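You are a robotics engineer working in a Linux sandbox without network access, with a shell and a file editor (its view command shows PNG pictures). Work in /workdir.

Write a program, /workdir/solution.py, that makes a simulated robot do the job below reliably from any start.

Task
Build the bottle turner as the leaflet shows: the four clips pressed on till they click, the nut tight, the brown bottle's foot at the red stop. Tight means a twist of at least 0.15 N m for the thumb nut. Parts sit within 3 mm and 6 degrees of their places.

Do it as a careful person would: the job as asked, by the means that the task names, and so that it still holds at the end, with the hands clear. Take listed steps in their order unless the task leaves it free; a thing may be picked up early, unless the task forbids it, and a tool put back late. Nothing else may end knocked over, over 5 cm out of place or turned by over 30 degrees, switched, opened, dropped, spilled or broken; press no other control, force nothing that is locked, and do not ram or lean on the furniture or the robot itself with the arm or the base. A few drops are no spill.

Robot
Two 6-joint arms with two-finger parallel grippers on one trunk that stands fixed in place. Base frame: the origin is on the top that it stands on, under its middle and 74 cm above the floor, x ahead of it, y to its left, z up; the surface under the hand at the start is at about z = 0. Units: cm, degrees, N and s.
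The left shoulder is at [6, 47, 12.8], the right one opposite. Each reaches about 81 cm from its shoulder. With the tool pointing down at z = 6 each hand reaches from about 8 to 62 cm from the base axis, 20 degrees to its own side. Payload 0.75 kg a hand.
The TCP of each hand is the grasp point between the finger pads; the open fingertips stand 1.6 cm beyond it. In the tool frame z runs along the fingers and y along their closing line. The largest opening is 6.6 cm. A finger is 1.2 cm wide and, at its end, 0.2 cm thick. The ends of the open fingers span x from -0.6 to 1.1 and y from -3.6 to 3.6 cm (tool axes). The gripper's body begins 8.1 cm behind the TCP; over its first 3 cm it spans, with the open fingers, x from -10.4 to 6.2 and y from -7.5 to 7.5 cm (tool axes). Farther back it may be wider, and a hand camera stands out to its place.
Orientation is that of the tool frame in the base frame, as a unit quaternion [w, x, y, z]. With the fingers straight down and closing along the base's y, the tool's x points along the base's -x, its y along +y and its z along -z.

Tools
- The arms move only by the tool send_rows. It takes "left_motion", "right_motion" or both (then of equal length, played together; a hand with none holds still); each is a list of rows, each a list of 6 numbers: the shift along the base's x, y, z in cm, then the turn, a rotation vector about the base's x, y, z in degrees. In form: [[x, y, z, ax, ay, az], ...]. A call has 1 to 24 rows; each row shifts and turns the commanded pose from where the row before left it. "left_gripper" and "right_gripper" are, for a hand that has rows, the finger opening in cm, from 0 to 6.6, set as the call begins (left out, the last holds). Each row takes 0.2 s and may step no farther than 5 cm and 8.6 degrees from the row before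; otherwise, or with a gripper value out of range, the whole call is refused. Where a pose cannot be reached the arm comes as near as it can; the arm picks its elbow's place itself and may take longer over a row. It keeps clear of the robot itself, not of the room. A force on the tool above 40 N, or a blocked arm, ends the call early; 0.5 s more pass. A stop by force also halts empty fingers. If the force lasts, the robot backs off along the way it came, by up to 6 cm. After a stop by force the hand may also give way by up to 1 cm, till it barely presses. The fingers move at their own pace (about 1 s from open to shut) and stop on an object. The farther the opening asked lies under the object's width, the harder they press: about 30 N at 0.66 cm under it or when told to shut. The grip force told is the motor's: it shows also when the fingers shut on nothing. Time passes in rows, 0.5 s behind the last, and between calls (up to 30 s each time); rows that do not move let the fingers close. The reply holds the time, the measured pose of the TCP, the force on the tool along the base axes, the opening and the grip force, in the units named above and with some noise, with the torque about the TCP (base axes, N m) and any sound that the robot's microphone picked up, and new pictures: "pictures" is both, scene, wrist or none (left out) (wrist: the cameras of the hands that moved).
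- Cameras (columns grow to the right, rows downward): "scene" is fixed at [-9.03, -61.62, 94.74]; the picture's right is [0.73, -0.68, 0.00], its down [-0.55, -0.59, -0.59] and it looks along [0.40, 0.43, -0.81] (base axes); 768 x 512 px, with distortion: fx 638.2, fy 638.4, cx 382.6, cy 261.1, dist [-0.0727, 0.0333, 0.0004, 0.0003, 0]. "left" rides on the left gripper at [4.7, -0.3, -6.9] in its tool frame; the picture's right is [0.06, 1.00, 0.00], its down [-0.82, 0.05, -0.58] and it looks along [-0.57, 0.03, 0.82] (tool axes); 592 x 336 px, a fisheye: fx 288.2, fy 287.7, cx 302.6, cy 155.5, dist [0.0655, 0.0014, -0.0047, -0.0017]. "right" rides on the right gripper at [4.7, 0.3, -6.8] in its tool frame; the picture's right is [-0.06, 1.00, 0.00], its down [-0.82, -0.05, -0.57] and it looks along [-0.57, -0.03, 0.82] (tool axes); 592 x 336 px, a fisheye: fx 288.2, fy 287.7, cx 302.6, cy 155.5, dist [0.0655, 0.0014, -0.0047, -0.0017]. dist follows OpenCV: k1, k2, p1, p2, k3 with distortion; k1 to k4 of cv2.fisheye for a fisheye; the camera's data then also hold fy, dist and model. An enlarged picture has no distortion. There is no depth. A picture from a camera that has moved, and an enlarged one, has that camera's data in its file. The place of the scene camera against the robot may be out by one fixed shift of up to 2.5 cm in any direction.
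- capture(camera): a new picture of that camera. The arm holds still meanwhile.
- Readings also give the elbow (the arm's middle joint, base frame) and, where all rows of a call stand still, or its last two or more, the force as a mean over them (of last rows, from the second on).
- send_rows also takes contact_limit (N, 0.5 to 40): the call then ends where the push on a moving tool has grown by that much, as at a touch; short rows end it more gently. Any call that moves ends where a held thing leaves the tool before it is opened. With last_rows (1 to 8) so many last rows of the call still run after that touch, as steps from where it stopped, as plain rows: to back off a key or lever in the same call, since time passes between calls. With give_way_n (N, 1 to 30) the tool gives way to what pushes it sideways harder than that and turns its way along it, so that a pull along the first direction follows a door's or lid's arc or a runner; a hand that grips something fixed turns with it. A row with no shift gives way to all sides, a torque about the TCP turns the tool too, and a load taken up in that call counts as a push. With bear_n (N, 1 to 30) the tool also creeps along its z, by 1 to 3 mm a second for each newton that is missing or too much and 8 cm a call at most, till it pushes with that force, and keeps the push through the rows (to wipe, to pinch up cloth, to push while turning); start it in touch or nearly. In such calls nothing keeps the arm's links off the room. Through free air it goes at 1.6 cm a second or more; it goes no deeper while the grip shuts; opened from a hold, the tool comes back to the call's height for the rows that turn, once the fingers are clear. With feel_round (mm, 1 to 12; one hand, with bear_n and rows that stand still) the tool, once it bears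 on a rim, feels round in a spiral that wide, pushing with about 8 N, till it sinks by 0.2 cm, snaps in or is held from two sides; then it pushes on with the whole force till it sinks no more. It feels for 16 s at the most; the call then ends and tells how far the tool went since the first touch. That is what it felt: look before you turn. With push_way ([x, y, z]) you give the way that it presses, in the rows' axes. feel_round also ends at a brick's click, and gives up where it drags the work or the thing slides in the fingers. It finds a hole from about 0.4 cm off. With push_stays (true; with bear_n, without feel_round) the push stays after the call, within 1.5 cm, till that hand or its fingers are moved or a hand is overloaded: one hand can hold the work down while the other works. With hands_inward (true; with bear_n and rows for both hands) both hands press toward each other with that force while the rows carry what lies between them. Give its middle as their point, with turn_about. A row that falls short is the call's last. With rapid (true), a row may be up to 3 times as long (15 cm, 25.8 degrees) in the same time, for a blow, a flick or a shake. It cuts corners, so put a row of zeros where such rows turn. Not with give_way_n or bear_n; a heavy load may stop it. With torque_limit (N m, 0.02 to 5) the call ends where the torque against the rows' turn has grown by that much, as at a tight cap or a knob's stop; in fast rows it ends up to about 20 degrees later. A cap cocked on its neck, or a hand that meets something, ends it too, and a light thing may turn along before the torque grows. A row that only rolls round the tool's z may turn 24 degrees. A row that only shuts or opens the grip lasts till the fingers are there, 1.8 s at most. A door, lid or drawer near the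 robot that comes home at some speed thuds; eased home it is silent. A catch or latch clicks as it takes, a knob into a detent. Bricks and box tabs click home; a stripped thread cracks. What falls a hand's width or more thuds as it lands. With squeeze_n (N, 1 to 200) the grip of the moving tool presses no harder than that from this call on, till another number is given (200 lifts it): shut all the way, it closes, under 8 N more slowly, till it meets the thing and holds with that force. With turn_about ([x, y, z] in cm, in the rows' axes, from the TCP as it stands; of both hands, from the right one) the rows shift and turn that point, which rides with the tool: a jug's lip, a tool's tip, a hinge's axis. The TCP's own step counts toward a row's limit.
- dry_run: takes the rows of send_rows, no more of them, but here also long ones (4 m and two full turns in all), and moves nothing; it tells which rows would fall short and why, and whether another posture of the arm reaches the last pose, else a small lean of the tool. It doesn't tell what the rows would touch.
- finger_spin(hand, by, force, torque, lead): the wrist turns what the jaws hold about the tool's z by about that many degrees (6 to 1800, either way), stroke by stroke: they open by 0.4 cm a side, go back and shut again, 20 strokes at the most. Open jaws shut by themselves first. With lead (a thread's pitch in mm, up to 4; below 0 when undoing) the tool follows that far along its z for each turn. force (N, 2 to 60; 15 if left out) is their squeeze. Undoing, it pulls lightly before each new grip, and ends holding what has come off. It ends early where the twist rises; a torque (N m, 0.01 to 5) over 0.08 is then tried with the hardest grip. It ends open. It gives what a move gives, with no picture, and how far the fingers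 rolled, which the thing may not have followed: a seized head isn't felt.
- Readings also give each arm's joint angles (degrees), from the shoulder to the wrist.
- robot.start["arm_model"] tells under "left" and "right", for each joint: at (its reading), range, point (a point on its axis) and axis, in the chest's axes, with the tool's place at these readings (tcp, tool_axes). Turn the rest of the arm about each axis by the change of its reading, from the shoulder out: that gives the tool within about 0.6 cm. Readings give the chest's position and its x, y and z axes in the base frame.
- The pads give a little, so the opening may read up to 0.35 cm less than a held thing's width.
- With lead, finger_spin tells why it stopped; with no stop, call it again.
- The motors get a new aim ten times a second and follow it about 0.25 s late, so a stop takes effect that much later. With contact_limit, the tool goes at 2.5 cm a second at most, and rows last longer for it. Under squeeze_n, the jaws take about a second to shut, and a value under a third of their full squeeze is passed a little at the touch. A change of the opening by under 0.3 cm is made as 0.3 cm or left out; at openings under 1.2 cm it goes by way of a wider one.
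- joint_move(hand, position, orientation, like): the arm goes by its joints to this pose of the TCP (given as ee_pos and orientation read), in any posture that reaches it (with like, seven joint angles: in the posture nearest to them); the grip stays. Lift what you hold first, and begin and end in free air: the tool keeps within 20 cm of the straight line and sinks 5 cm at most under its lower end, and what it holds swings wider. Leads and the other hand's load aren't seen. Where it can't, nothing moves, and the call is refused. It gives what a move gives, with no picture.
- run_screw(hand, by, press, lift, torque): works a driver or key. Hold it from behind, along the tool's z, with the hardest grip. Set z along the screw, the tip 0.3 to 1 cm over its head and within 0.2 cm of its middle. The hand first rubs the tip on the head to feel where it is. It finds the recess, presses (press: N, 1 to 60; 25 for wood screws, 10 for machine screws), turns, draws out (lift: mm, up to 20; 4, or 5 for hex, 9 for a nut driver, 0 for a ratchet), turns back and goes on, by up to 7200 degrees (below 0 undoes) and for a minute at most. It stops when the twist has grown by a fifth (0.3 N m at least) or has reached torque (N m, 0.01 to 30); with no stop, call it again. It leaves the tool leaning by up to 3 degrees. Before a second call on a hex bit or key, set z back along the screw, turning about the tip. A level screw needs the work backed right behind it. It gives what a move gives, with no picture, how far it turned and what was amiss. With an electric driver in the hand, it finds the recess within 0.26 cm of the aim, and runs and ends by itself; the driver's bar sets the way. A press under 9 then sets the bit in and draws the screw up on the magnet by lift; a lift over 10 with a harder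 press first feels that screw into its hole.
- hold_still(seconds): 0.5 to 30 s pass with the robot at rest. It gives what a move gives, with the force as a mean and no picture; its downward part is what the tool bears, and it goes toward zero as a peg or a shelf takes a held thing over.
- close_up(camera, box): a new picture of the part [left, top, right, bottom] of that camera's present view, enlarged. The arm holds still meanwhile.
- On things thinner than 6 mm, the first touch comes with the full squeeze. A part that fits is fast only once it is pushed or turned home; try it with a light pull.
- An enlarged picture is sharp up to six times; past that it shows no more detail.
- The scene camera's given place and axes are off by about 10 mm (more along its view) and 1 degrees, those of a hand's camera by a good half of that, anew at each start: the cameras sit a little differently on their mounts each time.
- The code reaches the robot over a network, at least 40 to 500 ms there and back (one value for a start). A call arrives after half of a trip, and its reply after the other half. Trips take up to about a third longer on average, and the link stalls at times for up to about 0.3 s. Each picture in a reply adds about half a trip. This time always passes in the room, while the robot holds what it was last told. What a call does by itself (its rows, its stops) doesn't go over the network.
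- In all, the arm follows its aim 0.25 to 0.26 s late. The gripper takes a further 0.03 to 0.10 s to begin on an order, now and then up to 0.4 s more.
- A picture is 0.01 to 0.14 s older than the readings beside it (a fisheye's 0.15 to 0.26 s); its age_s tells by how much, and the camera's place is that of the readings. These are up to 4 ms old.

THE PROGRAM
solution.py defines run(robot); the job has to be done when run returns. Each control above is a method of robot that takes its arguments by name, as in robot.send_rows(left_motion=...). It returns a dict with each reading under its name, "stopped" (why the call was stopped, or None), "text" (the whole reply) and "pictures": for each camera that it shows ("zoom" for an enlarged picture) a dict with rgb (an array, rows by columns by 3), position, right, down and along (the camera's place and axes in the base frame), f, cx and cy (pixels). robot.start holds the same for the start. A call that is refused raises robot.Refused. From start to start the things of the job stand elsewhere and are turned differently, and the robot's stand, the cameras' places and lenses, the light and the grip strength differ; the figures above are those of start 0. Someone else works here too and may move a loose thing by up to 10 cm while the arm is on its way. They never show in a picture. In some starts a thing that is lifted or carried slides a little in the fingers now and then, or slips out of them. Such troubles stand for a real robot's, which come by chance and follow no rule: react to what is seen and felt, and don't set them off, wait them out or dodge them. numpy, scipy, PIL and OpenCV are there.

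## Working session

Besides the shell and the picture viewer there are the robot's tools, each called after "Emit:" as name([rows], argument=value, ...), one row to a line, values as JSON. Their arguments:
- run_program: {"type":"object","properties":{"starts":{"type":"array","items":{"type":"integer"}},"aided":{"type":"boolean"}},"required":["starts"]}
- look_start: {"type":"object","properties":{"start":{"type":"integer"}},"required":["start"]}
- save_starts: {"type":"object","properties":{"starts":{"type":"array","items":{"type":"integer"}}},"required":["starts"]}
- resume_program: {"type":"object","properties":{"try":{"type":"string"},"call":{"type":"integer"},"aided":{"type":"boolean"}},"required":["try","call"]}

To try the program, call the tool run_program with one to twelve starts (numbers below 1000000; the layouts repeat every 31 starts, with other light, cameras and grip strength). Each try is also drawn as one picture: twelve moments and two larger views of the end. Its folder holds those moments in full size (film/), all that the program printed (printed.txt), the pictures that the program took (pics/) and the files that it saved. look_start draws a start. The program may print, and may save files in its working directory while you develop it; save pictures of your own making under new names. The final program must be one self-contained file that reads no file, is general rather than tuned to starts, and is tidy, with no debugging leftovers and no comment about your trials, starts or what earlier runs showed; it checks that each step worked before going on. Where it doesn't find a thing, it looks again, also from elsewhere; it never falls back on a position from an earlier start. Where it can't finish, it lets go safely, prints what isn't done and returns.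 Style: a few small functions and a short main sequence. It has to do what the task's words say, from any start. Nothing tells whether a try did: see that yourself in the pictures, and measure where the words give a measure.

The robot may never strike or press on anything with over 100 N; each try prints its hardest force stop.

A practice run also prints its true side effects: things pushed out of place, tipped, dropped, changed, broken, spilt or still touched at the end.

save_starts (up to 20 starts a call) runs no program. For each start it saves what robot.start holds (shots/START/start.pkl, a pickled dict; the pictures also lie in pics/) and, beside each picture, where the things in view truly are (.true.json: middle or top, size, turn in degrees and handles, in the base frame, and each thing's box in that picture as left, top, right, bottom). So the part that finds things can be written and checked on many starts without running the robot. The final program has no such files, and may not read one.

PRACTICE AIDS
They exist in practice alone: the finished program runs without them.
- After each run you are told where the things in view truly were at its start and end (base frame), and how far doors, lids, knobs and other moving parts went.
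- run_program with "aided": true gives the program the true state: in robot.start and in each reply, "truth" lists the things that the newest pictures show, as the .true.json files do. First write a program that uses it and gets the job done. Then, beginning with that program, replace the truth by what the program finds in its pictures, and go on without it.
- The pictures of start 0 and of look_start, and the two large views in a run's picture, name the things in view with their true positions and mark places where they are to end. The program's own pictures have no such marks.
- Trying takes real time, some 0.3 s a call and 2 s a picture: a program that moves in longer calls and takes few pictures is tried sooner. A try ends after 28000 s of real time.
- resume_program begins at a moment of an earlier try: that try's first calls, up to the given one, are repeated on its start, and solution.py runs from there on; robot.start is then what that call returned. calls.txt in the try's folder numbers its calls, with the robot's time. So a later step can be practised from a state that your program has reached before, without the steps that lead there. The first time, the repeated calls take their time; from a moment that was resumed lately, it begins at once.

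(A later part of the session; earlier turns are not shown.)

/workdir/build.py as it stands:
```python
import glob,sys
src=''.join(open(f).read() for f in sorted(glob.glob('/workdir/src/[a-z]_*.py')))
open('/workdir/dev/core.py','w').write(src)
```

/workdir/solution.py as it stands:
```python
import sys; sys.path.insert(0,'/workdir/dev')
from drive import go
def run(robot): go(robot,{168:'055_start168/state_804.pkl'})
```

```bash
cd /workdir && wc -l src/*.py && cat final.py && cat devsol.sh
```

```text
  177 src/a_geometry.py
  203 src/b_vision.py
  107 src/c_parts.py
  134 src/d_arm.py
   33 src/e_find.py
  123 src/f_hand.py
  157 src/g_bench.py
  159 src/h_survey.py
  466 src/i_work.py
   61 src/j_main.py
 1620 total
"""src -> solution.py without the debug prints"""
import glob,re
src=''.join(open(f).read() for f in sorted(glob.glob('/workdir/src/[a-z]_*.py')))
src=re.sub(r'^ *print\("(?!Not done).*\n','',src,flags=re.M)
src=src.replace('self.maps, self.data, self.cast = {}, data, cast','self.maps = {}')
open('/workdir/solution.py','w').write(src)
compile(src,'solution.py','exec')
#!/bin/bash
# devsol.sh [args of go] : solution.py := dev wrapper
cd /workdir; python3 build.py
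printf "import sys; sys.path.insert(0,'/workdir/dev')\nfrom drive import go\ndef run(robot): go(robot%s)\n" "${1:+,$1}" > solution.py
```

```bash
cd /workdir && cat src/j_main.py src/i_work.py
```

```text
# ---------------------------------------------------------------- the job


class GiveUp(Exception):
    """A step failed time after time."""


def persist(bench, step, *arguments):
    """Do a step; after a setback lift the hands clear and try again."""
    for attempt in range(8):
        try:
            for hand in bench.hands:
                if attempt and hand.pose[2, 3] < 20:
                    hand.glide(moved(hand.pose, (0, 0, 5)), free=False)
            return step(bench, *arguments)
        except (Setback, bench.robot.Refused) as setback:
            print(f"Setback: {setback}.")
            reason = str(setback)
    raise GiveUp(reason)


def build(bench):
    base = bench.base
    blocks = [persist(bench, mount, BLOCK, base, frame((x, y, 1.2))) for x, y in BLOCK_HOLES]
    persist(bench, mount, PEG, base, frame((-11, -2, 1.2)))
    for y in (0.6, -4.6):
        persist(bench, mount, ROLLER, base, frame((-5, y, 5.4)))
    for block in reversed(blocks):
        clip = persist(bench, mount, CLIP, block, at(4.2))
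        persist(bench, press, clip)
    persist(bench, mount, PAN, base, frame((10, -2, 1.2)))
    post = persist(bench, mount, POST, base, frame((7.8, 5.5, 1.2)))
    persist(bench, lay_bottle)
    arm = persist(bench, mount, ARM, post, at(12.2))
    persist(bench, tighten, arm)
    persist(bench, straighten, arm)
    persist(bench, mount, HOPPER, arm, frame((0, -7.5, -2)), square_up)


def withdraw(bench):
    """Put down what is held, and park both hands."""
    for hand in bench.hands:
        try:
            if hand.load:
                put_aside(bench, hand)
            park(bench, hand)
        except (Setback, bench.robot.Refused) as setback:
            print(f"While withdrawing, {setback}.")


def run(robot):
    bench = Bench(robot)
    try:
        persist(bench, survey_base)
        persist(bench, search, list(STOCK))
        build(bench)
    except GiveUp as reason:
        print(f"Not done: {reason}. Still to fit:", ", ".join(thing.kind.name for thing in bench.loose(*STOCK)))
    withdraw(bench)


# ---------------------------------------------------------------- taking a part


def recheck(picture, thing, covers, score):
    """See from close by whether a thing that fell lies another way up than it seemed."""
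    kind, pose, rivals = thing.kind, thing.pose, []
    middle, level = (kind.shape.low + kind.shape.high) / 2, pose[:2, np.argmin(abs(pose[2, :3]))]
    for rest, turn in product(kind.rests, range(0, 360, 90)):
        guess = about_z(np.degrees(np.arctan2(level[1], level[0])) + turn) @ rest
        guess = moved(guess, (apply(pose, middle) - apply(guess, middle)) * [1, 1, 0])
        if guess[:3, 2] @ pose[:3, 2] < 0.7:
            rivals.append(sight(picture, Thing(kind, guess), covers, 0.7, 15))
    best = max(rivals, key=lambda found: found.score + 0.03 * is_upright(found.pose), default=None)
    if best and best.score > score + (0.1 if is_upright(pose) else 0.04):
        thing.pose = levelled(best.pose, kind)
        raise Setback(f"the {kind.name} lies otherwise than it seemed")


def take(bench, plan, lift=4):
    """Look at the thing from nearer and nearer, grip it and lift it."""
    hand, thing, grasp = plan.hand, plan.thing, plan.turn @ plan.grasp
    print("== take", thing.kind.name, hand.side, "cost %.1f lean %d" % (plan.cost, np.degrees(np.arcsin(-plan.grasp[2, 0]))), plan.width, plan.opening, thing.pose[:3, 3], hand.reply.get("clock"), hand.robot.n)
    thing.failed_grasps.append(plan.grasp)
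    make_way(bench, hand)
    bench.swing(hand, thing.pose @ grasp @ at(-BACK), width=plan.opening)
    for backs, doubt in (((2.8,), 0.35), ((1.2, 0), 0.12)):
        picture = hand.look(thing.pose)
        found = sight(picture, thing, bench.covers(picture, thing), doubt, 15 * doubt)
        print("see %.2f %.2f %d" % (found.share, found.score, found.seen), gap(thing.pose, found.pose))
        if thing.fallen:
            recheck(picture, thing, bench.covers(picture, thing), max(found.score, FAINT))
        if found.score < FAINT:
            thing.lose()
            raise Setback(f"the {thing.kind.name} isn't where it was")
        thing.pose = found.pose
        for back in backs:
            hand.settle(thing.pose @ grasp @ at(-back), 0.25 if back else 0.12)
    hold = inv(hand.pose) @ thing.pose @ plan.turn
    hand.grip(0)
    print("grip", hand.width, gap(inv(plan.grasp), hold))
    if abs(hand.width + 0.1 - plan.width) > 0.35:
        hand.grip(plan.opening)
        raise Setback(f"the fingers missed the {thing.kind.name}")
    hand.load, hand.hold, hand.held_width, thing.handled = thing, hold, hand.width, True
    thing.failed_grasps.pop()
    hand.glide(moved(hand.pose, (0, 0, lift)))


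def let_go(hand):
    """Take the load off the arm, open the fingers a little and draw them back."""
    hand.load = None
    hand.follow([hand.joints] * 3, free=False, width=opening(hand.held_width + 0.1, 0.8))
    hand.glide(hand.pose @ at(-BACK), free=False)


def turned_goal(bench, hand, goal):
    """The goal, turned as suits the way the load is held, and the effort there."""
    efforts = bench.put_efforts(hand, hand.load, goal, inv(hand.hold), hand.held_width)
    return goal @ hand.load.kind.turns[np.argmin(efforts)], min(efforts)


def set_down(bench, hand, spot):
    """Put the load down on the table."""
    thing, goal = hand.load, turned_goal(bench, hand, spot)[0]
    print("== set down", thing.kind.name, goal[:3, 3])
    bench.swing(hand, moved(goal, (0, 0, 4)) @ inv(hand.hold))
    hand.look(goal)
    hand.settle(moved(goal, (0, 0, 0.8)) @ inv(hand.hold), 0.3)
    lowest = apply(goal @ inv(hand.hold), finger_shape(round(hand.width, 1)).points)[:, 2].min()
    sink(hand, goal, 0, max(0.15, thing.kind.floor, 0.35 - lowest))
    let_go(hand)
    thing.pose, thing.failed_grasps = goal, []


def put_aside(bench, hand):
    """Put the load back on its support, or on a free spot of the table."""
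    thing = hand.load
    spots = list(bench.free_spots(thing, thing.kind.rests[0])) if thing.home is None else [thing.home]
    if not spots:
        raise Setback(f"there is no room to put the {thing.kind.name} down")
    set_down(bench, hand, min(spots, key=lambda spot: turned_goal(bench, hand, spot)[1]))


def restage(bench, things, goal, bound):
    """The best way to move one of the things to a spot from where it is easier to take to the goal, or at least more upright."""
    best = None
    for thing in things:
        kind, middle = thing.kind, (thing.pose + goal)[:3, 3] / 2
        for rest in kind.rests[bool(kind.support):1 if is_ready(thing) else None]:
            for spot in sorted(bench.free_spots(thing, rest), key=lambda each: np.linalg.norm(each[:3, 3] - middle))[:8]:
                onward = min(bench.plan(thing, spot, goal, kind.grips, bound).cost, 30 - 10 * rest[2, 2])
                if onward < bound:
                    first = bench.plan(thing, thing.pose, spot, kind.grips + kind.spare_grips, bound - onward)
                    if first.hand:
                        best, bound = (first, spot), first.cost + onward
    return best


def fetch(bench, kind, goal):
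    """Take up a loose thing of this kind in a grip that suits the goal; gives the hand."""
    for _ in range(4):
        if any(thing.pose is None for thing in bench.loose(kind)):
            search(bench, [kind])
        things = [thing for thing in bench.loose(kind) if thing.pose is not None]
        things = ([thing for thing in things if np.linalg.norm(gap(thing.pose, goal)[:3]) < 3]
                  or [thing for thing in things if thing.score > CLEAR] or things)
        plans = [bench.plan(thing, thing.pose, goal, kind.grips) for thing in things]
        plan = min(plans, key=lambda each: each.cost, default=Plan(np.inf))
        detour = restage(bench, things, goal, plan.cost - 1) if plan.cost > 3.5 else None
        if detour:
            first, spot = detour
            take(bench, first)
            set_down(bench, first.hand, spot)
        elif plan.hand:
            take(bench, plan)
            return plan.hand
        else:
            for thing in things:
                thing.lose()
            break
    raise Setback(f"no {kind.name} is found within reach")


# ---------------------------------------------------------------- fitting a part


# Shifts ahead, to the left and up, as the hand faces: to look past its load, and to try again for a hole.
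LOOKOUTS = [(0, 0, 0), (0, 4.5, 0), (0, -4.5, 0), (-9, 6, 2), (-9, -6, 2), (-16, 12, 2), (-16, -12, 2), (5, 9, 4), (5, -9, 4)]
ASIDES = [(0, 0, 0)] * 2 + [(x * step, y * step, 0) for step in (0.12, 0.24) for x, y in [(1, 0), (-1, 0), (0, 1), (0, -1)]]
TWIST, TIGHT = 0.22, 0.25  # N m at which a quick stroke on the nut ends, and a slow one
PITCH = 0.1


def over(goal, kind, up):
    return moved(goal, goal[:3, 0] * kind.slant * max(up, 0) + [0, 0, up])


def height(hand, goal):
    """How far the load is above its goal."""
    return (hand.pose @ hand.hold)[2, 3] - goal[2, 3]


def beside(pose, tool, shift):
    return moved(pose, apply(about_z(heading_of(tool @ about_y(180))), shift))


def sink(hand, goal, force, floor):
    """Lower the load in small steps to that height over the goal; where it is held up, bear on it with at most that force."""
    kind, push = hand.load.kind, 0
    while (before := height(hand, goal)) > floor and push <= (force if before > 0.1 else min(force, 8)):
        up = max(before - (0.7 if 1 < before < kind.depth - 0.6 else 0.35), floor - 0.15)
        hand.follow([hand.solve(over(goal, kind, up) @ inv(hand.hold))], free=False, push=push)
        print("  sink", push, gap(np.eye(4), inv(goal) @ hand.pose @ hand.hold), hand.reply[hand.side + "_ft_force"], hand.reply["stopped"] or "", hand.heard)
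        push = 0 if height(hand, goal) < before - 0.15 else push + 4


def locate(bench, hand, host, seat, otherwise=None, picture=None):
    """Look where a seat on its host appears; gives otherwise if too much is hidden to tell."""
    picture = picture or hand.look(host.pose @ seat)
    base = found = sight(picture, bench.base, bench.covers(picture, bench.base, hand.load), 0.3, 1.5)
    print("base %.2f %.2f %.2f %.2f" % (found.share, found.score, found.whole, found.doubt(host.stance @ seat)), gap(bench.base.pose, found.pose))
    if base.whole > 0.06 and base.score < CLEAR:
        hand.glide(moved(hand.pose, (0, 0, 5)), free=False)
        find_base(bench)
        raise Setback("the base isn't where it was")
    if base.doubt(np.eye(4)) < 0.2:
        bench.shift_base(levelled(base.pose, BASE))
    if host is not bench.base:
        guess = base.pose @ host.seat
        link = carry(guess, base.pose)
        found = fit(picture, host.kind.shape, guess, link @ base.cov @ link.T + spread(guess, guess, *host.play),
                    bench.covers(picture, host, hand.load))
        print("host %.2f %.2f %d %.2f" % (found.share, found.score, found.seen, found.doubt(seat)), gap(np.eye(4), inv(guess) @ found.pose))
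    if found.doubt(seat) < 0.12 and found.score > FAINT:
        anchor = inv(base.pose) @ found.pose @ at(host.kind.anchor)
        host.stance = frame(anchor[:3, 3], (0, 0, heading_of(anchor))) @ at(-host.kind.anchor)
    elif otherwise is None or base.doubt(host.stance @ seat) > 0.18:
        return otherwise
    return base.pose @ host.stance @ seat


def approach(bench, hand, host, seat):
    """Bring the load over its seat, and give the seat's pose; if the load hides it from everywhere, the other hand looks."""
    kind = hand.load.kind
    for shift in LOOKOUTS:
        pose = over(host.pose @ seat, kind, kind.depth + 4) @ inv(hand.hold)
        pose = beside(pose, pose, shift)
        if bench.risk(hand, hand.solve(pose)) < 20 and (hand.solve(pose)[2] > 33 or not any(shift)):
            bench.swing(hand, pose)
            goal = locate(bench, hand, host, seat)
            check_reach(hand, over(host.pose @ seat, kind, kind.depth + 2) @ inv(hand.hold))
            if goal is not None:
                break
    else:
        find_base(bench)
        goal = host.pose @ seat
    if any(shift):
        bench.swing(hand, over(goal, kind, kind.depth + 3) @ inv(hand.hold))
    return goal


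def seated(kind, miss, grace=0):
    """Whether a thing that is off its seat by this pose sits well; grace is a further tilt."""
    miss, (aside, up, tilt) = gap(np.eye(4), miss), kind.leeway
    angles = miss[3:5 if kind.symmetry < 90 else 6]
    return abs(miss[:2]).max() < aside and -0.7 < miss[2] < up and np.linalg.norm(angles) < tilt + grace


def check_reach(hand, pose):
    if hand.strain(hand.solve(pose)) == np.inf:
        raise Setback(f"the {hand.load.kind.name} can't be brought to its place as it is held")


def insert(bench, hand, host, seat):
    """Bring the load down into its seat by eye; where it meets the rim, lift it and try a little to one side."""
    kind = hand.load.kind
    goal, effort = turned_goal(bench, hand, host.pose @ seat)
    print("== insert", kind.name, "effort %.1f" % effort, hand.robot.n)
    if effort == np.inf:
        put_aside(bench, hand)
        raise Setback(f"the {kind.name} needs another grip")
    seat = inv(host.pose) @ goal @ about_z(STROKE * (kind is NUT))
    goal = approach(bench, hand, host, seat)
    for aside in ASIDES:
        for up in (1.9, 1.1, 0.45):
            if up < 1.9:
                goal = locate(bench, hand, host, seat, goal)
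            hover = over(beside(goal, hand.pose, aside), kind, kind.depth + up) @ inv(hand.hold)
            check_reach(hand, hover)
            hand.glide(hover)
            print("  hover", gap(np.eye(4), inv(goal) @ hand.pose @ hand.hold))
        hand.settle(hover, 0.13, hand.hold[:3, 3], 0.3)
        for step in kind.entry:
            hand.glide(beside(goal, hand.pose, aside) @ step @ inv(hand.hold), free=False)
            print("  entry", gap(np.eye(4), inv(goal) @ hand.pose @ hand.hold), hand.reply[hand.side + "_ft_force"])
        sink(hand, beside(goal, hand.pose, aside), min(kind.push, 8), kind.floor)
        if 0.2 < height(hand, goal) < kind.depth - 0.4:
            sink(hand, goal, kind.push, kind.floor)
        goal = locate(bench, hand, host, seat, goal)
        print("in", gap(np.eye(4), inv(goal) @ hand.load.pose))
        if seated(kind, inv(goal) @ hand.load.pose) or "snap" in hand.heard:
            return goal
        hand.glide(moved(hand.pose, (0, 0, kind.depth + 2.8 - height(hand, goal))), free=False)
    put_aside(bench, hand)
    raise Setback(f"the {kind.name} didn't go in")


def inspect(bench, hand, thing, host, seat):
    """Check by eye, from two places if need be, that the thing sits in its seat; if not, it counts as loose again."""
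    for again in (False, True):
        if again:
            bench.swing(hand, overlook(hand, thing.pose[:3, 3], thing.pose[2, 3] + thing.kind.shape.high[2] + 8))
        picture = hand.look(thing.pose)
        goal = locate(bench, hand, host, seat, host.pose @ seat, picture)
        found, askew = (fit(picture, thing.kind.shape, goal, spread(goal, goal, *doubts), bench.covers(picture, thing))
                        for doubts in [((0.2, 0.15, 0.2), (4, 1, 2)), ((0.6, 0.6, 0.3), 12)])
        print("final %.2f %.2f %d" % (found.share, found.score, found.seen), gap(np.eye(4), inv(goal) @ found.pose), "%.2f" % askew.score, gap(np.eye(4), inv(goal) @ askew.pose) if askew.score > found.score + 0.03 else "")
        if askew.score > found.score + 0.08:
            found = askew
        if found.score > FAINT and seated(thing.kind, inv(goal) @ found.pose, 4):
            return
    thing.lose()
    if found.score > FAINT:
        thing.pose = found.pose
    raise Setback(f"the {thing.kind.name} didn't stay in its place")


def mount(bench, kind, host, seat, finish=None):
    """Fit a thing of this kind into the seat on its host."""
    hand = next((hand for hand in bench.hands if hand.load), None) or fetch(bench, kind, host.pose @ seat)
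    thing, hand.heard = hand.load, ""
    goal = insert(bench, hand, host, seat)
    if finish:
        finish(hand, goal, host)
    thing.seat = thing.stance = inv(bench.base.pose) @ host.pose @ seat
    thing.pose = bench.base.pose @ thing.seat
    let_go(hand)
    thing.snapped = "snap" in hand.heard
    inspect(bench, hand, thing, host, seat)
    return thing


def reach_for(bench, thing, grips):
    """The easiest way to grip a thing where it sits."""
    plan = bench.plan(thing, thing.pose, thing.pose, grips)
    if not plan.hand:
        raise Setback(f"the {thing.kind.name} is out of reach")
    return plan


def bear_down(hand):
    """Press straight down, harder and harder, till something snaps."""
    start = aim = hand.pose
    for force in (8, 16, 22, 27, 32, 37, 42):
        hand.follow([hand.solve(aim)], free=False, push=force)
        drift = apply(hand.pose, PAD) - apply(start, PAD)
        print("  press", force, drift, gap(start, hand.pose)[3:], hand.reply[hand.side + "_ft_force"], hand.reply["stopped"] or "", hand.heard)
        if "snap" in hand.heard or hand.reply["stopped"] or np.linalg.norm(drift) > 0.6:
            break
        aim = moved(aim, -drift * [0.6, 0.6, 0])
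    hand.follow([hand.solve(start)] * 2, free=False)


def press(bench, clip):
    """Set the fingertips on the clip and press it till it snaps."""
    if clip.snapped:
        return
    plan = reach_for(bench, clip, [((0, 0, 1.9), 0, 1.2)])
    hand, grasp = plan.hand, plan.turn @ plan.grasp
    tip = np.array([0.28 - 0.5 * np.sign(round(grasp[2, 0], 3)), 0, 1.55])
    grasp = moved(grasp, [0, 0, 1.4] - apply(grasp, tip))
    print("== press", hand.side, "cost %.1f lean %d" % (plan.cost, np.degrees(np.arcsin(-plan.grasp[2, 0]))), hand.robot.n)
    make_way(bench, hand)
    bench.swing(hand, clip.pose @ at(4) @ grasp, width=2.8)
    goal = locate(bench, hand, clip, np.eye(4), clip.pose)
    hand.glide(goal @ at(2) @ grasp, width=1.6)
    goal = locate(bench, hand, clip, np.eye(4), goal)
    for up in (1, 0.4):
        hand.glide(goal @ at(up) @ grasp)
    hand.heard = ""
    hand.glide(goal @ at(-0.1) @ grasp, free=False)
    print("  touch", gap(np.eye(4), inv(goal) @ hand.pose @ inv(grasp)))
    bear_down(hand)
    hand.glide(moved(hand.pose, (0, 0, 5)), free=False)
    clip.snapped = "snap" in hand.heard
    if not clip.snapped:
        raise Setback("a clip didn't click")


def line_up(hand, goal, base):
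    """Hold the bottle just clear of the rollers, exactly at its place along them."""
    hand.settle(moved(goal, (0, 0, 0.2)) @ inv(hand.hold), 0.07, hand.hold[:3, 3], 0.4)


def foot_miss(bench, bottle):
    """Look down on the bottle's foot; gives how far it is from its place at the stop."""
    foot = bottle.pose @ frame((-10, 0, 0))
    views = [(hand, pointing(foot[:3, 3], heading_of(foot) + heading, lean) @ at(-8))
             for heading, lean in ((0, -25), (45, 0), (90, 15)) for hand in bench.hands]
    hand, pose = min(views, key=lambda view: bench.risk(view[0], view[0].solve(view[1])))
    make_way(bench, hand)
    bench.swing(hand, pose, width=OPEN)
    picture = hand.look(foot)
    goal = locate(bench, hand, bench.base, bottle.seat, bottle.pose, picture)
    found = fit(picture, BOTTLE.shape, goal, spread(goal, goal, (0.3, 0.1, 0.1), (1, 0.5, 1)), bench.covers(picture, bottle))
    print("foot", hand.side, round(heading_of(inv(foot) @ pose @ about_y(180))), "%.2f" % found.score, gap(np.eye(4), inv(goal) @ found.pose), hand.robot.n)
    return (inv(goal) @ found.pose)[0, 3]


def lay_bottle(bench):
    """Lay the bottle on the rollers, and lift it along them till its foot is seen to be at the stop."""
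    bottle, seat = bench.one(BOTTLE), frame((-0.06, -2, 8.65))
    if bottle.seat is None:
        mount(bench, BOTTLE, bench.base, seat, line_up)
    for allowed in (0.12, 0.12, 0.15, 0.2):
        miss = foot_miss(bench, bottle)
        if abs(miss) < allowed:
            return
        plan, bottle.seat = reach_for(bench, bottle, BOTTLE.grips), None
        take(bench, plan, 0.3)
        line_up(plan.hand, bottle.pose @ frame((-miss, 0, 0)), bench.base)
        let_go(plan.hand)
        bottle.seat, bottle.pose = seat, bench.base.pose @ seat
    raise Setback("the bottle's foot isn't at the stop")


def stroke(hand, axis, hold, end, **options):
    """Turn the hand about the z of this frame till what it holds has that heading."""
    start = heading_of(inv(axis) @ hand.pose @ hold)
    headings = np.r_[np.linspace(start, end, int(abs(end - start) / 7.5) + 2)[1:], end]
    hand.follow([hand.solve(axis @ about_z(heading) @ inv(hold)) for heading in headings], free=False, **options)
    print("  stroke", gap(np.eye(4), inv(axis) @ hand.pose @ hold), "%.2f" % np.dot(hand.reply[hand.side + "_moment"], hand.pose[:3, 2]), hand.width, (hand.reply["stopped"] or "")[:70], hand.heard)


def engage(hand, goal, arm):
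    """Give the nut its first turn, pressing lightly."""
    stroke(hand, goal @ at(-0.3, (0, 0, -STROKE)), hand.hold, -STROKE, torque_limit=TWIST)


def square_up(hand, goal, arm):
    """With the hopper in its hole, swing the arm square to the base; leave the hopper against the way the post leans."""
    hole = frame((0, -7.5, 0))
    aside = (inv(arm.stance @ hole) @ arm.seat @ hole)[0, 3]
    print("  square up", aside)
    hand.glide(moved(goal, arm.pose[:3, :2] @ [aside + 0.06, 0.15]) @ inv(hand.hold), free=False)


def twist(hand):
    """How hard the nut resists the hand's turn."""
    return -np.dot(hand.reply[hand.side + "_moment"], hand.pose[:3, 2])


def pull_tight(hand, axis, hold, idle):
    """Turn the nut on in small steps, with no stop to jerk it back; gives the most twist that is felt twice running."""
    felt, most = [0], 0
    for heading in range(STROKE - 3, -10, -3):
        hand.follow([hand.solve(axis @ about_z(heading) @ inv(hold))] * 2, free=False)
        felt.append(twist(hand) - idle)
        most = max(most, min(felt[-2:]))
        if most > TIGHT:
            break
    print("  pull %.2f idle %.2f" % (most, idle), np.round(felt[1:], 2), gap(np.eye(4), inv(axis) @ hand.pose @ hold), hand.reply[hand.side + "_finger_force"], hand.heard)
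    return most


def tighten(bench, arm):
    """Set the nut on its stud, run it down in quick strokes till it resists, and pull it tight in slow ones."""
    nut = bench.one(NUT)
    if nut.seat is None:
        mount(bench, NUT, arm, at(1.15), engage)
    plan = reach_for(bench, nut, NUT.grips)
    grasp = at(0.25 * abs(plan.grasp[2, 0])) @ plan.grasp  # a leaning fingertip reaches lower
    hand, hold, idle, firm = plan.hand, inv(grasp), [], 0
    seat = NUT.turns[np.argmin(bench.put_efforts(hand, nut, nut.pose, grasp, plan.width))]
    print("== tighten cost %.1f lean %d" % (plan.cost, np.degrees(np.arcsin(-plan.grasp[2, 0]))), hand.robot.n)
    make_way(bench, hand)
    bench.swing(hand, nut.pose @ seat @ about_z(STROKE) @ grasp @ at(-3), width=3.6)
    for _ in range(28):
        stud = locate(bench, hand, arm, np.eye(4), arm.pose)
        axis = stud @ about_z(-heading_of(inv(bench.base.pose) @ stud)) @ at(nut.seat[2, 3] - arm.seat[2, 3]) @ seat
        hand.settle(axis @ about_z(STROKE) @ grasp, 0.12)
        hand.grip(0)
        if abs(hand.width + 0.1 - plan.width) > 0.5:
            hand.grip(3.6)
            break
        if firm:
            felt = pull_tight(hand, axis, hold, np.clip(np.median(idle), 0, 0.06))
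        else:
            stroke(hand, axis, hold, -STROKE, torque_limit=TWIST)
            felt = TWIST if hand.reply["stopped"] else twist(hand) - np.median(idle or 0)
            idle.append(twist(hand))
        sunk = (STROKE - heading_of(inv(axis) @ hand.pose @ hold)) / 360 * PITCH
        nut.seat[2, 3] = max(nut.seat[2, 3] - sunk, arm.seat[2, 3] + 0.6)
        firm = firm + 1 if felt > 0.17 else 0
        hand.grip(3.6)
        if (firm > 2 or firm > 1 and felt > TIGHT) and nut.seat[2, 3] < arm.seat[2, 3] + 0.68:
            arm.play = 0.15, (0.6, 0.4, 3)
            return hand.glide(hand.pose @ at(-BACK), free=False)
        if not hand.command_known:
            hand.pin_command()
        stroke(hand, axis @ at(0.7), hold, STROKE)
    hand.glide(hand.pose @ at(-BACK), free=False)
    inspect(bench, hand, nut, arm, inv(arm.seat) @ nut.seat)
    raise Setback("the thumb nut isn't tight")


def straighten(bench, arm):
    """The nut drags the arm round as it bites: take the arm by its end and swing it back, a little past square for the play."""
    plan = reach_for(bench, arm, [((0, -7.5, 0.15), turn, 3) for turn in (90, 270)])
    hand, grasp = plan.hand, plan.grasp
    make_way(bench, hand)
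    bench.swing(hand, arm.pose @ grasp @ at(-4), width=plan.opening)
    for allowed in (1.5, 2.2, 3, 4):
        pose = locate(bench, hand, arm, np.eye(4), arm.pose)
        skew = heading_of(inv(arm.seat) @ arm.stance)
        print("skew %.1f" % skew, hand.side, "cost %.1f" % plan.cost)
        if abs(skew) < allowed:
            return
        hand.settle(pose @ grasp, 0.12)
        hand.grip(0)
        hand.glide(pose @ about_z(-skew - 2.5 * np.sign(skew)) @ grasp, 0.15, free=False)
        hand.grip(plan.opening)
        hand.glide(hand.pose @ at(-4), free=False)
    raise Setback("the hopper arm isn't square to the base")
```

```bash
cd /workdir && ./devsol.sh && cat solution.py && cat dev/drive.py && cat dev/b.sh dev/s.sh && awk 'length>130{print FILENAME": "FNR": "length}' src/*.py | head -30
```

```text
import sys; sys.path.insert(0,'/workdir/dev')
from drive import go
def run(robot): go(robot)
from aid import *
import traceback,time
NOM={'stop peg':[(-11,-2,5.4)],'bearing block':[(x,y,3.7) for x,y in BLOCK_HOLES],'roller':[(-5,.6,5.4),(-5,-4.6,5.4)],'bearing clip':[(x,y,6.05) for x,y in BLOCK_HOLES],
 'hopper post':[(7.8,5.5,7.9)],'catch pan':[(10,-2,2.7)],'small brown bottle':[(-.05,-2,8.65)],'hopper arm':[(7.8,1.65,13.4)],'sand hopper':[(7.8,-2,14.6)]}
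def judge(T):
    b=[t for t in T if t['name']=='turner base'][0]; B=frame([*b['centre'][:2],0],[0,0,b['yaw']]); out=[]
    for t in T:
        if t['name'] in NOM:
            c=apply(inv(B),t['centre']); d=min((c-n for n in NOM[t['name']]),key=np.linalg.norm); yaw=(t['yaw']-b['yaw']+45)%90-45
            out.append('%s %s%s t%s%s'%(t['name'].split()[-1][:4],','.join('%.0f'%(x*10) for x in d),'' if t['name'] in('stop peg','sand hopper') else ' y%.0f'%yaw,t.get('tilt'),' !!' if np.linalg.norm(d)>.3 else ''))
    print('JUDGE(mm)',len(out),'; '.join(out))
def drop(robot,bench,plan,mode,rng):
    h=plan.hand; th=h.load
    if mode=='lie':
        spots=sorted(bench.free_spots(th,at(th.kind.rests[0][2,3])),key=lambda s:30*(s[0,3]<20)+np.linalg.norm(s[:2,3]-th.pose[:2,3])+rng.uniform(0,12))
        for k in range(400):
            a=rng.uniform(0,2*np.pi); s=spots[min(k//12,len(spots)-1)]
            P=moved(frame(s[:3,3])@about_z(rng.uniform(-180,180))@at(0),(0,0,0),rng.uniform(35,60)*np.array([np.cos(a),np.sin(a),0])*(.3 if th.kind in(PAN,ARM,BOTTLE,ROLLER) else 1))
            P[2,3]+=2.5-apply(P,th.kind.shape.points)[:,2].min()
            if bench.effort(h,P@inv(h.hold),6.6,1,th)<2.5: break
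        bench.swing(h,moved(P,(0,0,3))@inv(h.hold)); h.glide(P@inv(h.hold))
    print('== DROP',mode,th.kind.name,tw(h.pose@h.hold),robot.n)
    robot.send_rows(**{h.side+'_motion':[[0]*6]*3,h.side+'_gripper':6.6}); robot.send_rows(**{h.side+'_motion':[[0,0,2,0,0,0]]*5}); h.command=moved(h.command,(0,0,10))
    T=robot.capture(camera='scene').get('truth') or []; p=(h.pose@h.hold)[:2,3]
    for t in sorted([t for t in T if KINDS.get(t['name']) is th.kind],key=lambda t:np.linalg.norm(t['centre'][:2]-p))[:1]: print('== FELL',t['name'],t['centre'],t['yaw'],t['tilt'])
    h.grip(0)
def go(robot,state=None,stop=99,drops={},off=0,watch=0):
    start=int(os.getcwd().split('start')[-1]); todo=dict(drops.get(start,{})); take0=core.take; rng=np.random.default_rng(start)
    if isinstance(state,dict): state=state[start]
    def peek(hand):
        T={t['name']:t for t in hand.robot.capture(camera=hand.side)['truth']+hand.robot.capture(camera='scene')['truth']}
        if all(k in T for k in('turner base','hopper arm','hopper post')):
            b,a,p=(T[k] for k in('turner base','hopper arm','hopper post')); B=frame([*b['centre'][:2],0],[0,0,b['yaw']])
            return 'arm %+d post %+d t%d'%((a['yaw']-b['yaw']+45)%90-45,(p['yaw']-b['yaw']+45)%90-45,a['tilt'])
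    stroke0=core.stroke; nst=[0]
    def stroke(hand,axis,hold,end,**o):
        nst[0]+=1
        if watch and nst[0]>watch:
            out=[peek(hand)]; h0=heading_of(inv(axis)@hand.pose@hold)
            for e in np.linspace(h0,end,5)[1:]:
                stroke0(hand,axis,hold,e,**o); tips=apply(inv(axis)@hand.pose,finger_shape(round(hand.width,1)).points)
                out.append('%s z%.2f'%(peek(hand),tips[:,2].min()))
                if hand.reply['stopped']: break
            print('## to',end,' | '.join(map(str,out)))
        else: stroke0(hand,axis,hold,end,**o)
    core.stroke=stroke
    line0=core.line_up; offs=[off]
    def line_up(hand,goal,base): line0(hand,goal@frame((offs.pop() if offs else 0,0,0)),base)
    core.line_up=line_up
    def take(bench,plan,*a):
        take0(bench,plan,*a)
        if count[0]-1 in todo: drop(robot,bench,plan,todo.pop(count[0]-1),rng)
    core.take=take
    robot=setup(robot); done=[]; count=[0]; orig=core.persist; t0=time.time()
    if state:
        bench,done=restore(robot,'/workdir/runs/'+state); robot.n=int(state.split('_')[-1][:-4])
        for h in bench.hands: h.note(robot.start if 'right_ee_pos' in robot.start else robot.hold_still(seconds=.5))
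        core.Bench=lambda robot: bench
    def persist(bench,step,*args):
        k=count[0]; count[0]+=1
        if k<len(done): return None if done[k] is None else bench.things[done[k]]
        if k>=stop: raise core.GiveUp('dev stop')
        save(bench,robot,'%d %s'%(k,step.__name__),list(done))
        r=orig(bench,step,*args); done.append(bench.things.index(r) if isinstance(r,Thing) else None); return r
    core.persist=persist; fits=open('fits.pkl','wb'); fit0=core.fit; names={id(k.shape):n for n,k in ALL.items()}
    def fit(picture,shape,*a):
        r=fit0(picture,shape,*a)
        if id(shape) in names: pickle.dump((robot.n,names[id(shape)],picture.pose,r.pose,r.score,picture.cast),fits); fits.flush()
        return r
    core.fit=fit
    try: core.run(robot)
    except Exception: traceback.print_exc(file=sys.stdout)
    T=robot.capture(camera='scene').get('truth')
    if T: judge(T)
    print('real %.0f s'%(time.time()-t0))
#!/bin/bash
# b.sh NNN : summary of a batch
for d in /workdir/runs/$1_start*; do echo "--- ${d##*/} $(grep -c '^== take' $d/out.txt) takes, $(grep -h 'square up' $d/out.txt | cut -c12-18)"; /workdir/dev/s.sh ${d##*/} "^== (DROP|set)|Setback|LOST|JUDGE|Not done|Trace|Error" 600 | grep -v "slipped out" | sed -E 's/(bloc|roll|bott|peg|pan|post|clip) [-0-9][^;!]*(; |$)//g; s/stopped in row.*//'| uniq -c | sed -E 's/^ +1 //' | cut -c1-200; done
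#!/bin/bash
# s.sh RUN [pattern] : short form of a run's log
grep -E "${2:-^==|^in |^final|Setback|LOST|JUDGE|Not done|Trace|Error|real}" /workdir/runs/$1/out.txt | grep -v SAVED | sed -E 's/ +/ /g; s/\[ /[/g; s/\b0\././g' | cut -c1-${3:-400}
src/f_hand.py: 99: 190
src/i_work.py: 24: 209
src/i_work.py: 155: 158
src/i_work.py: 163: 146
src/i_work.py: 175: 140
src/i_work.py: 259: 222
src/i_work.py: 299: 143
src/i_work.py: 348: 156
src/i_work.py: 374: 197
src/i_work.py: 404: 171
```

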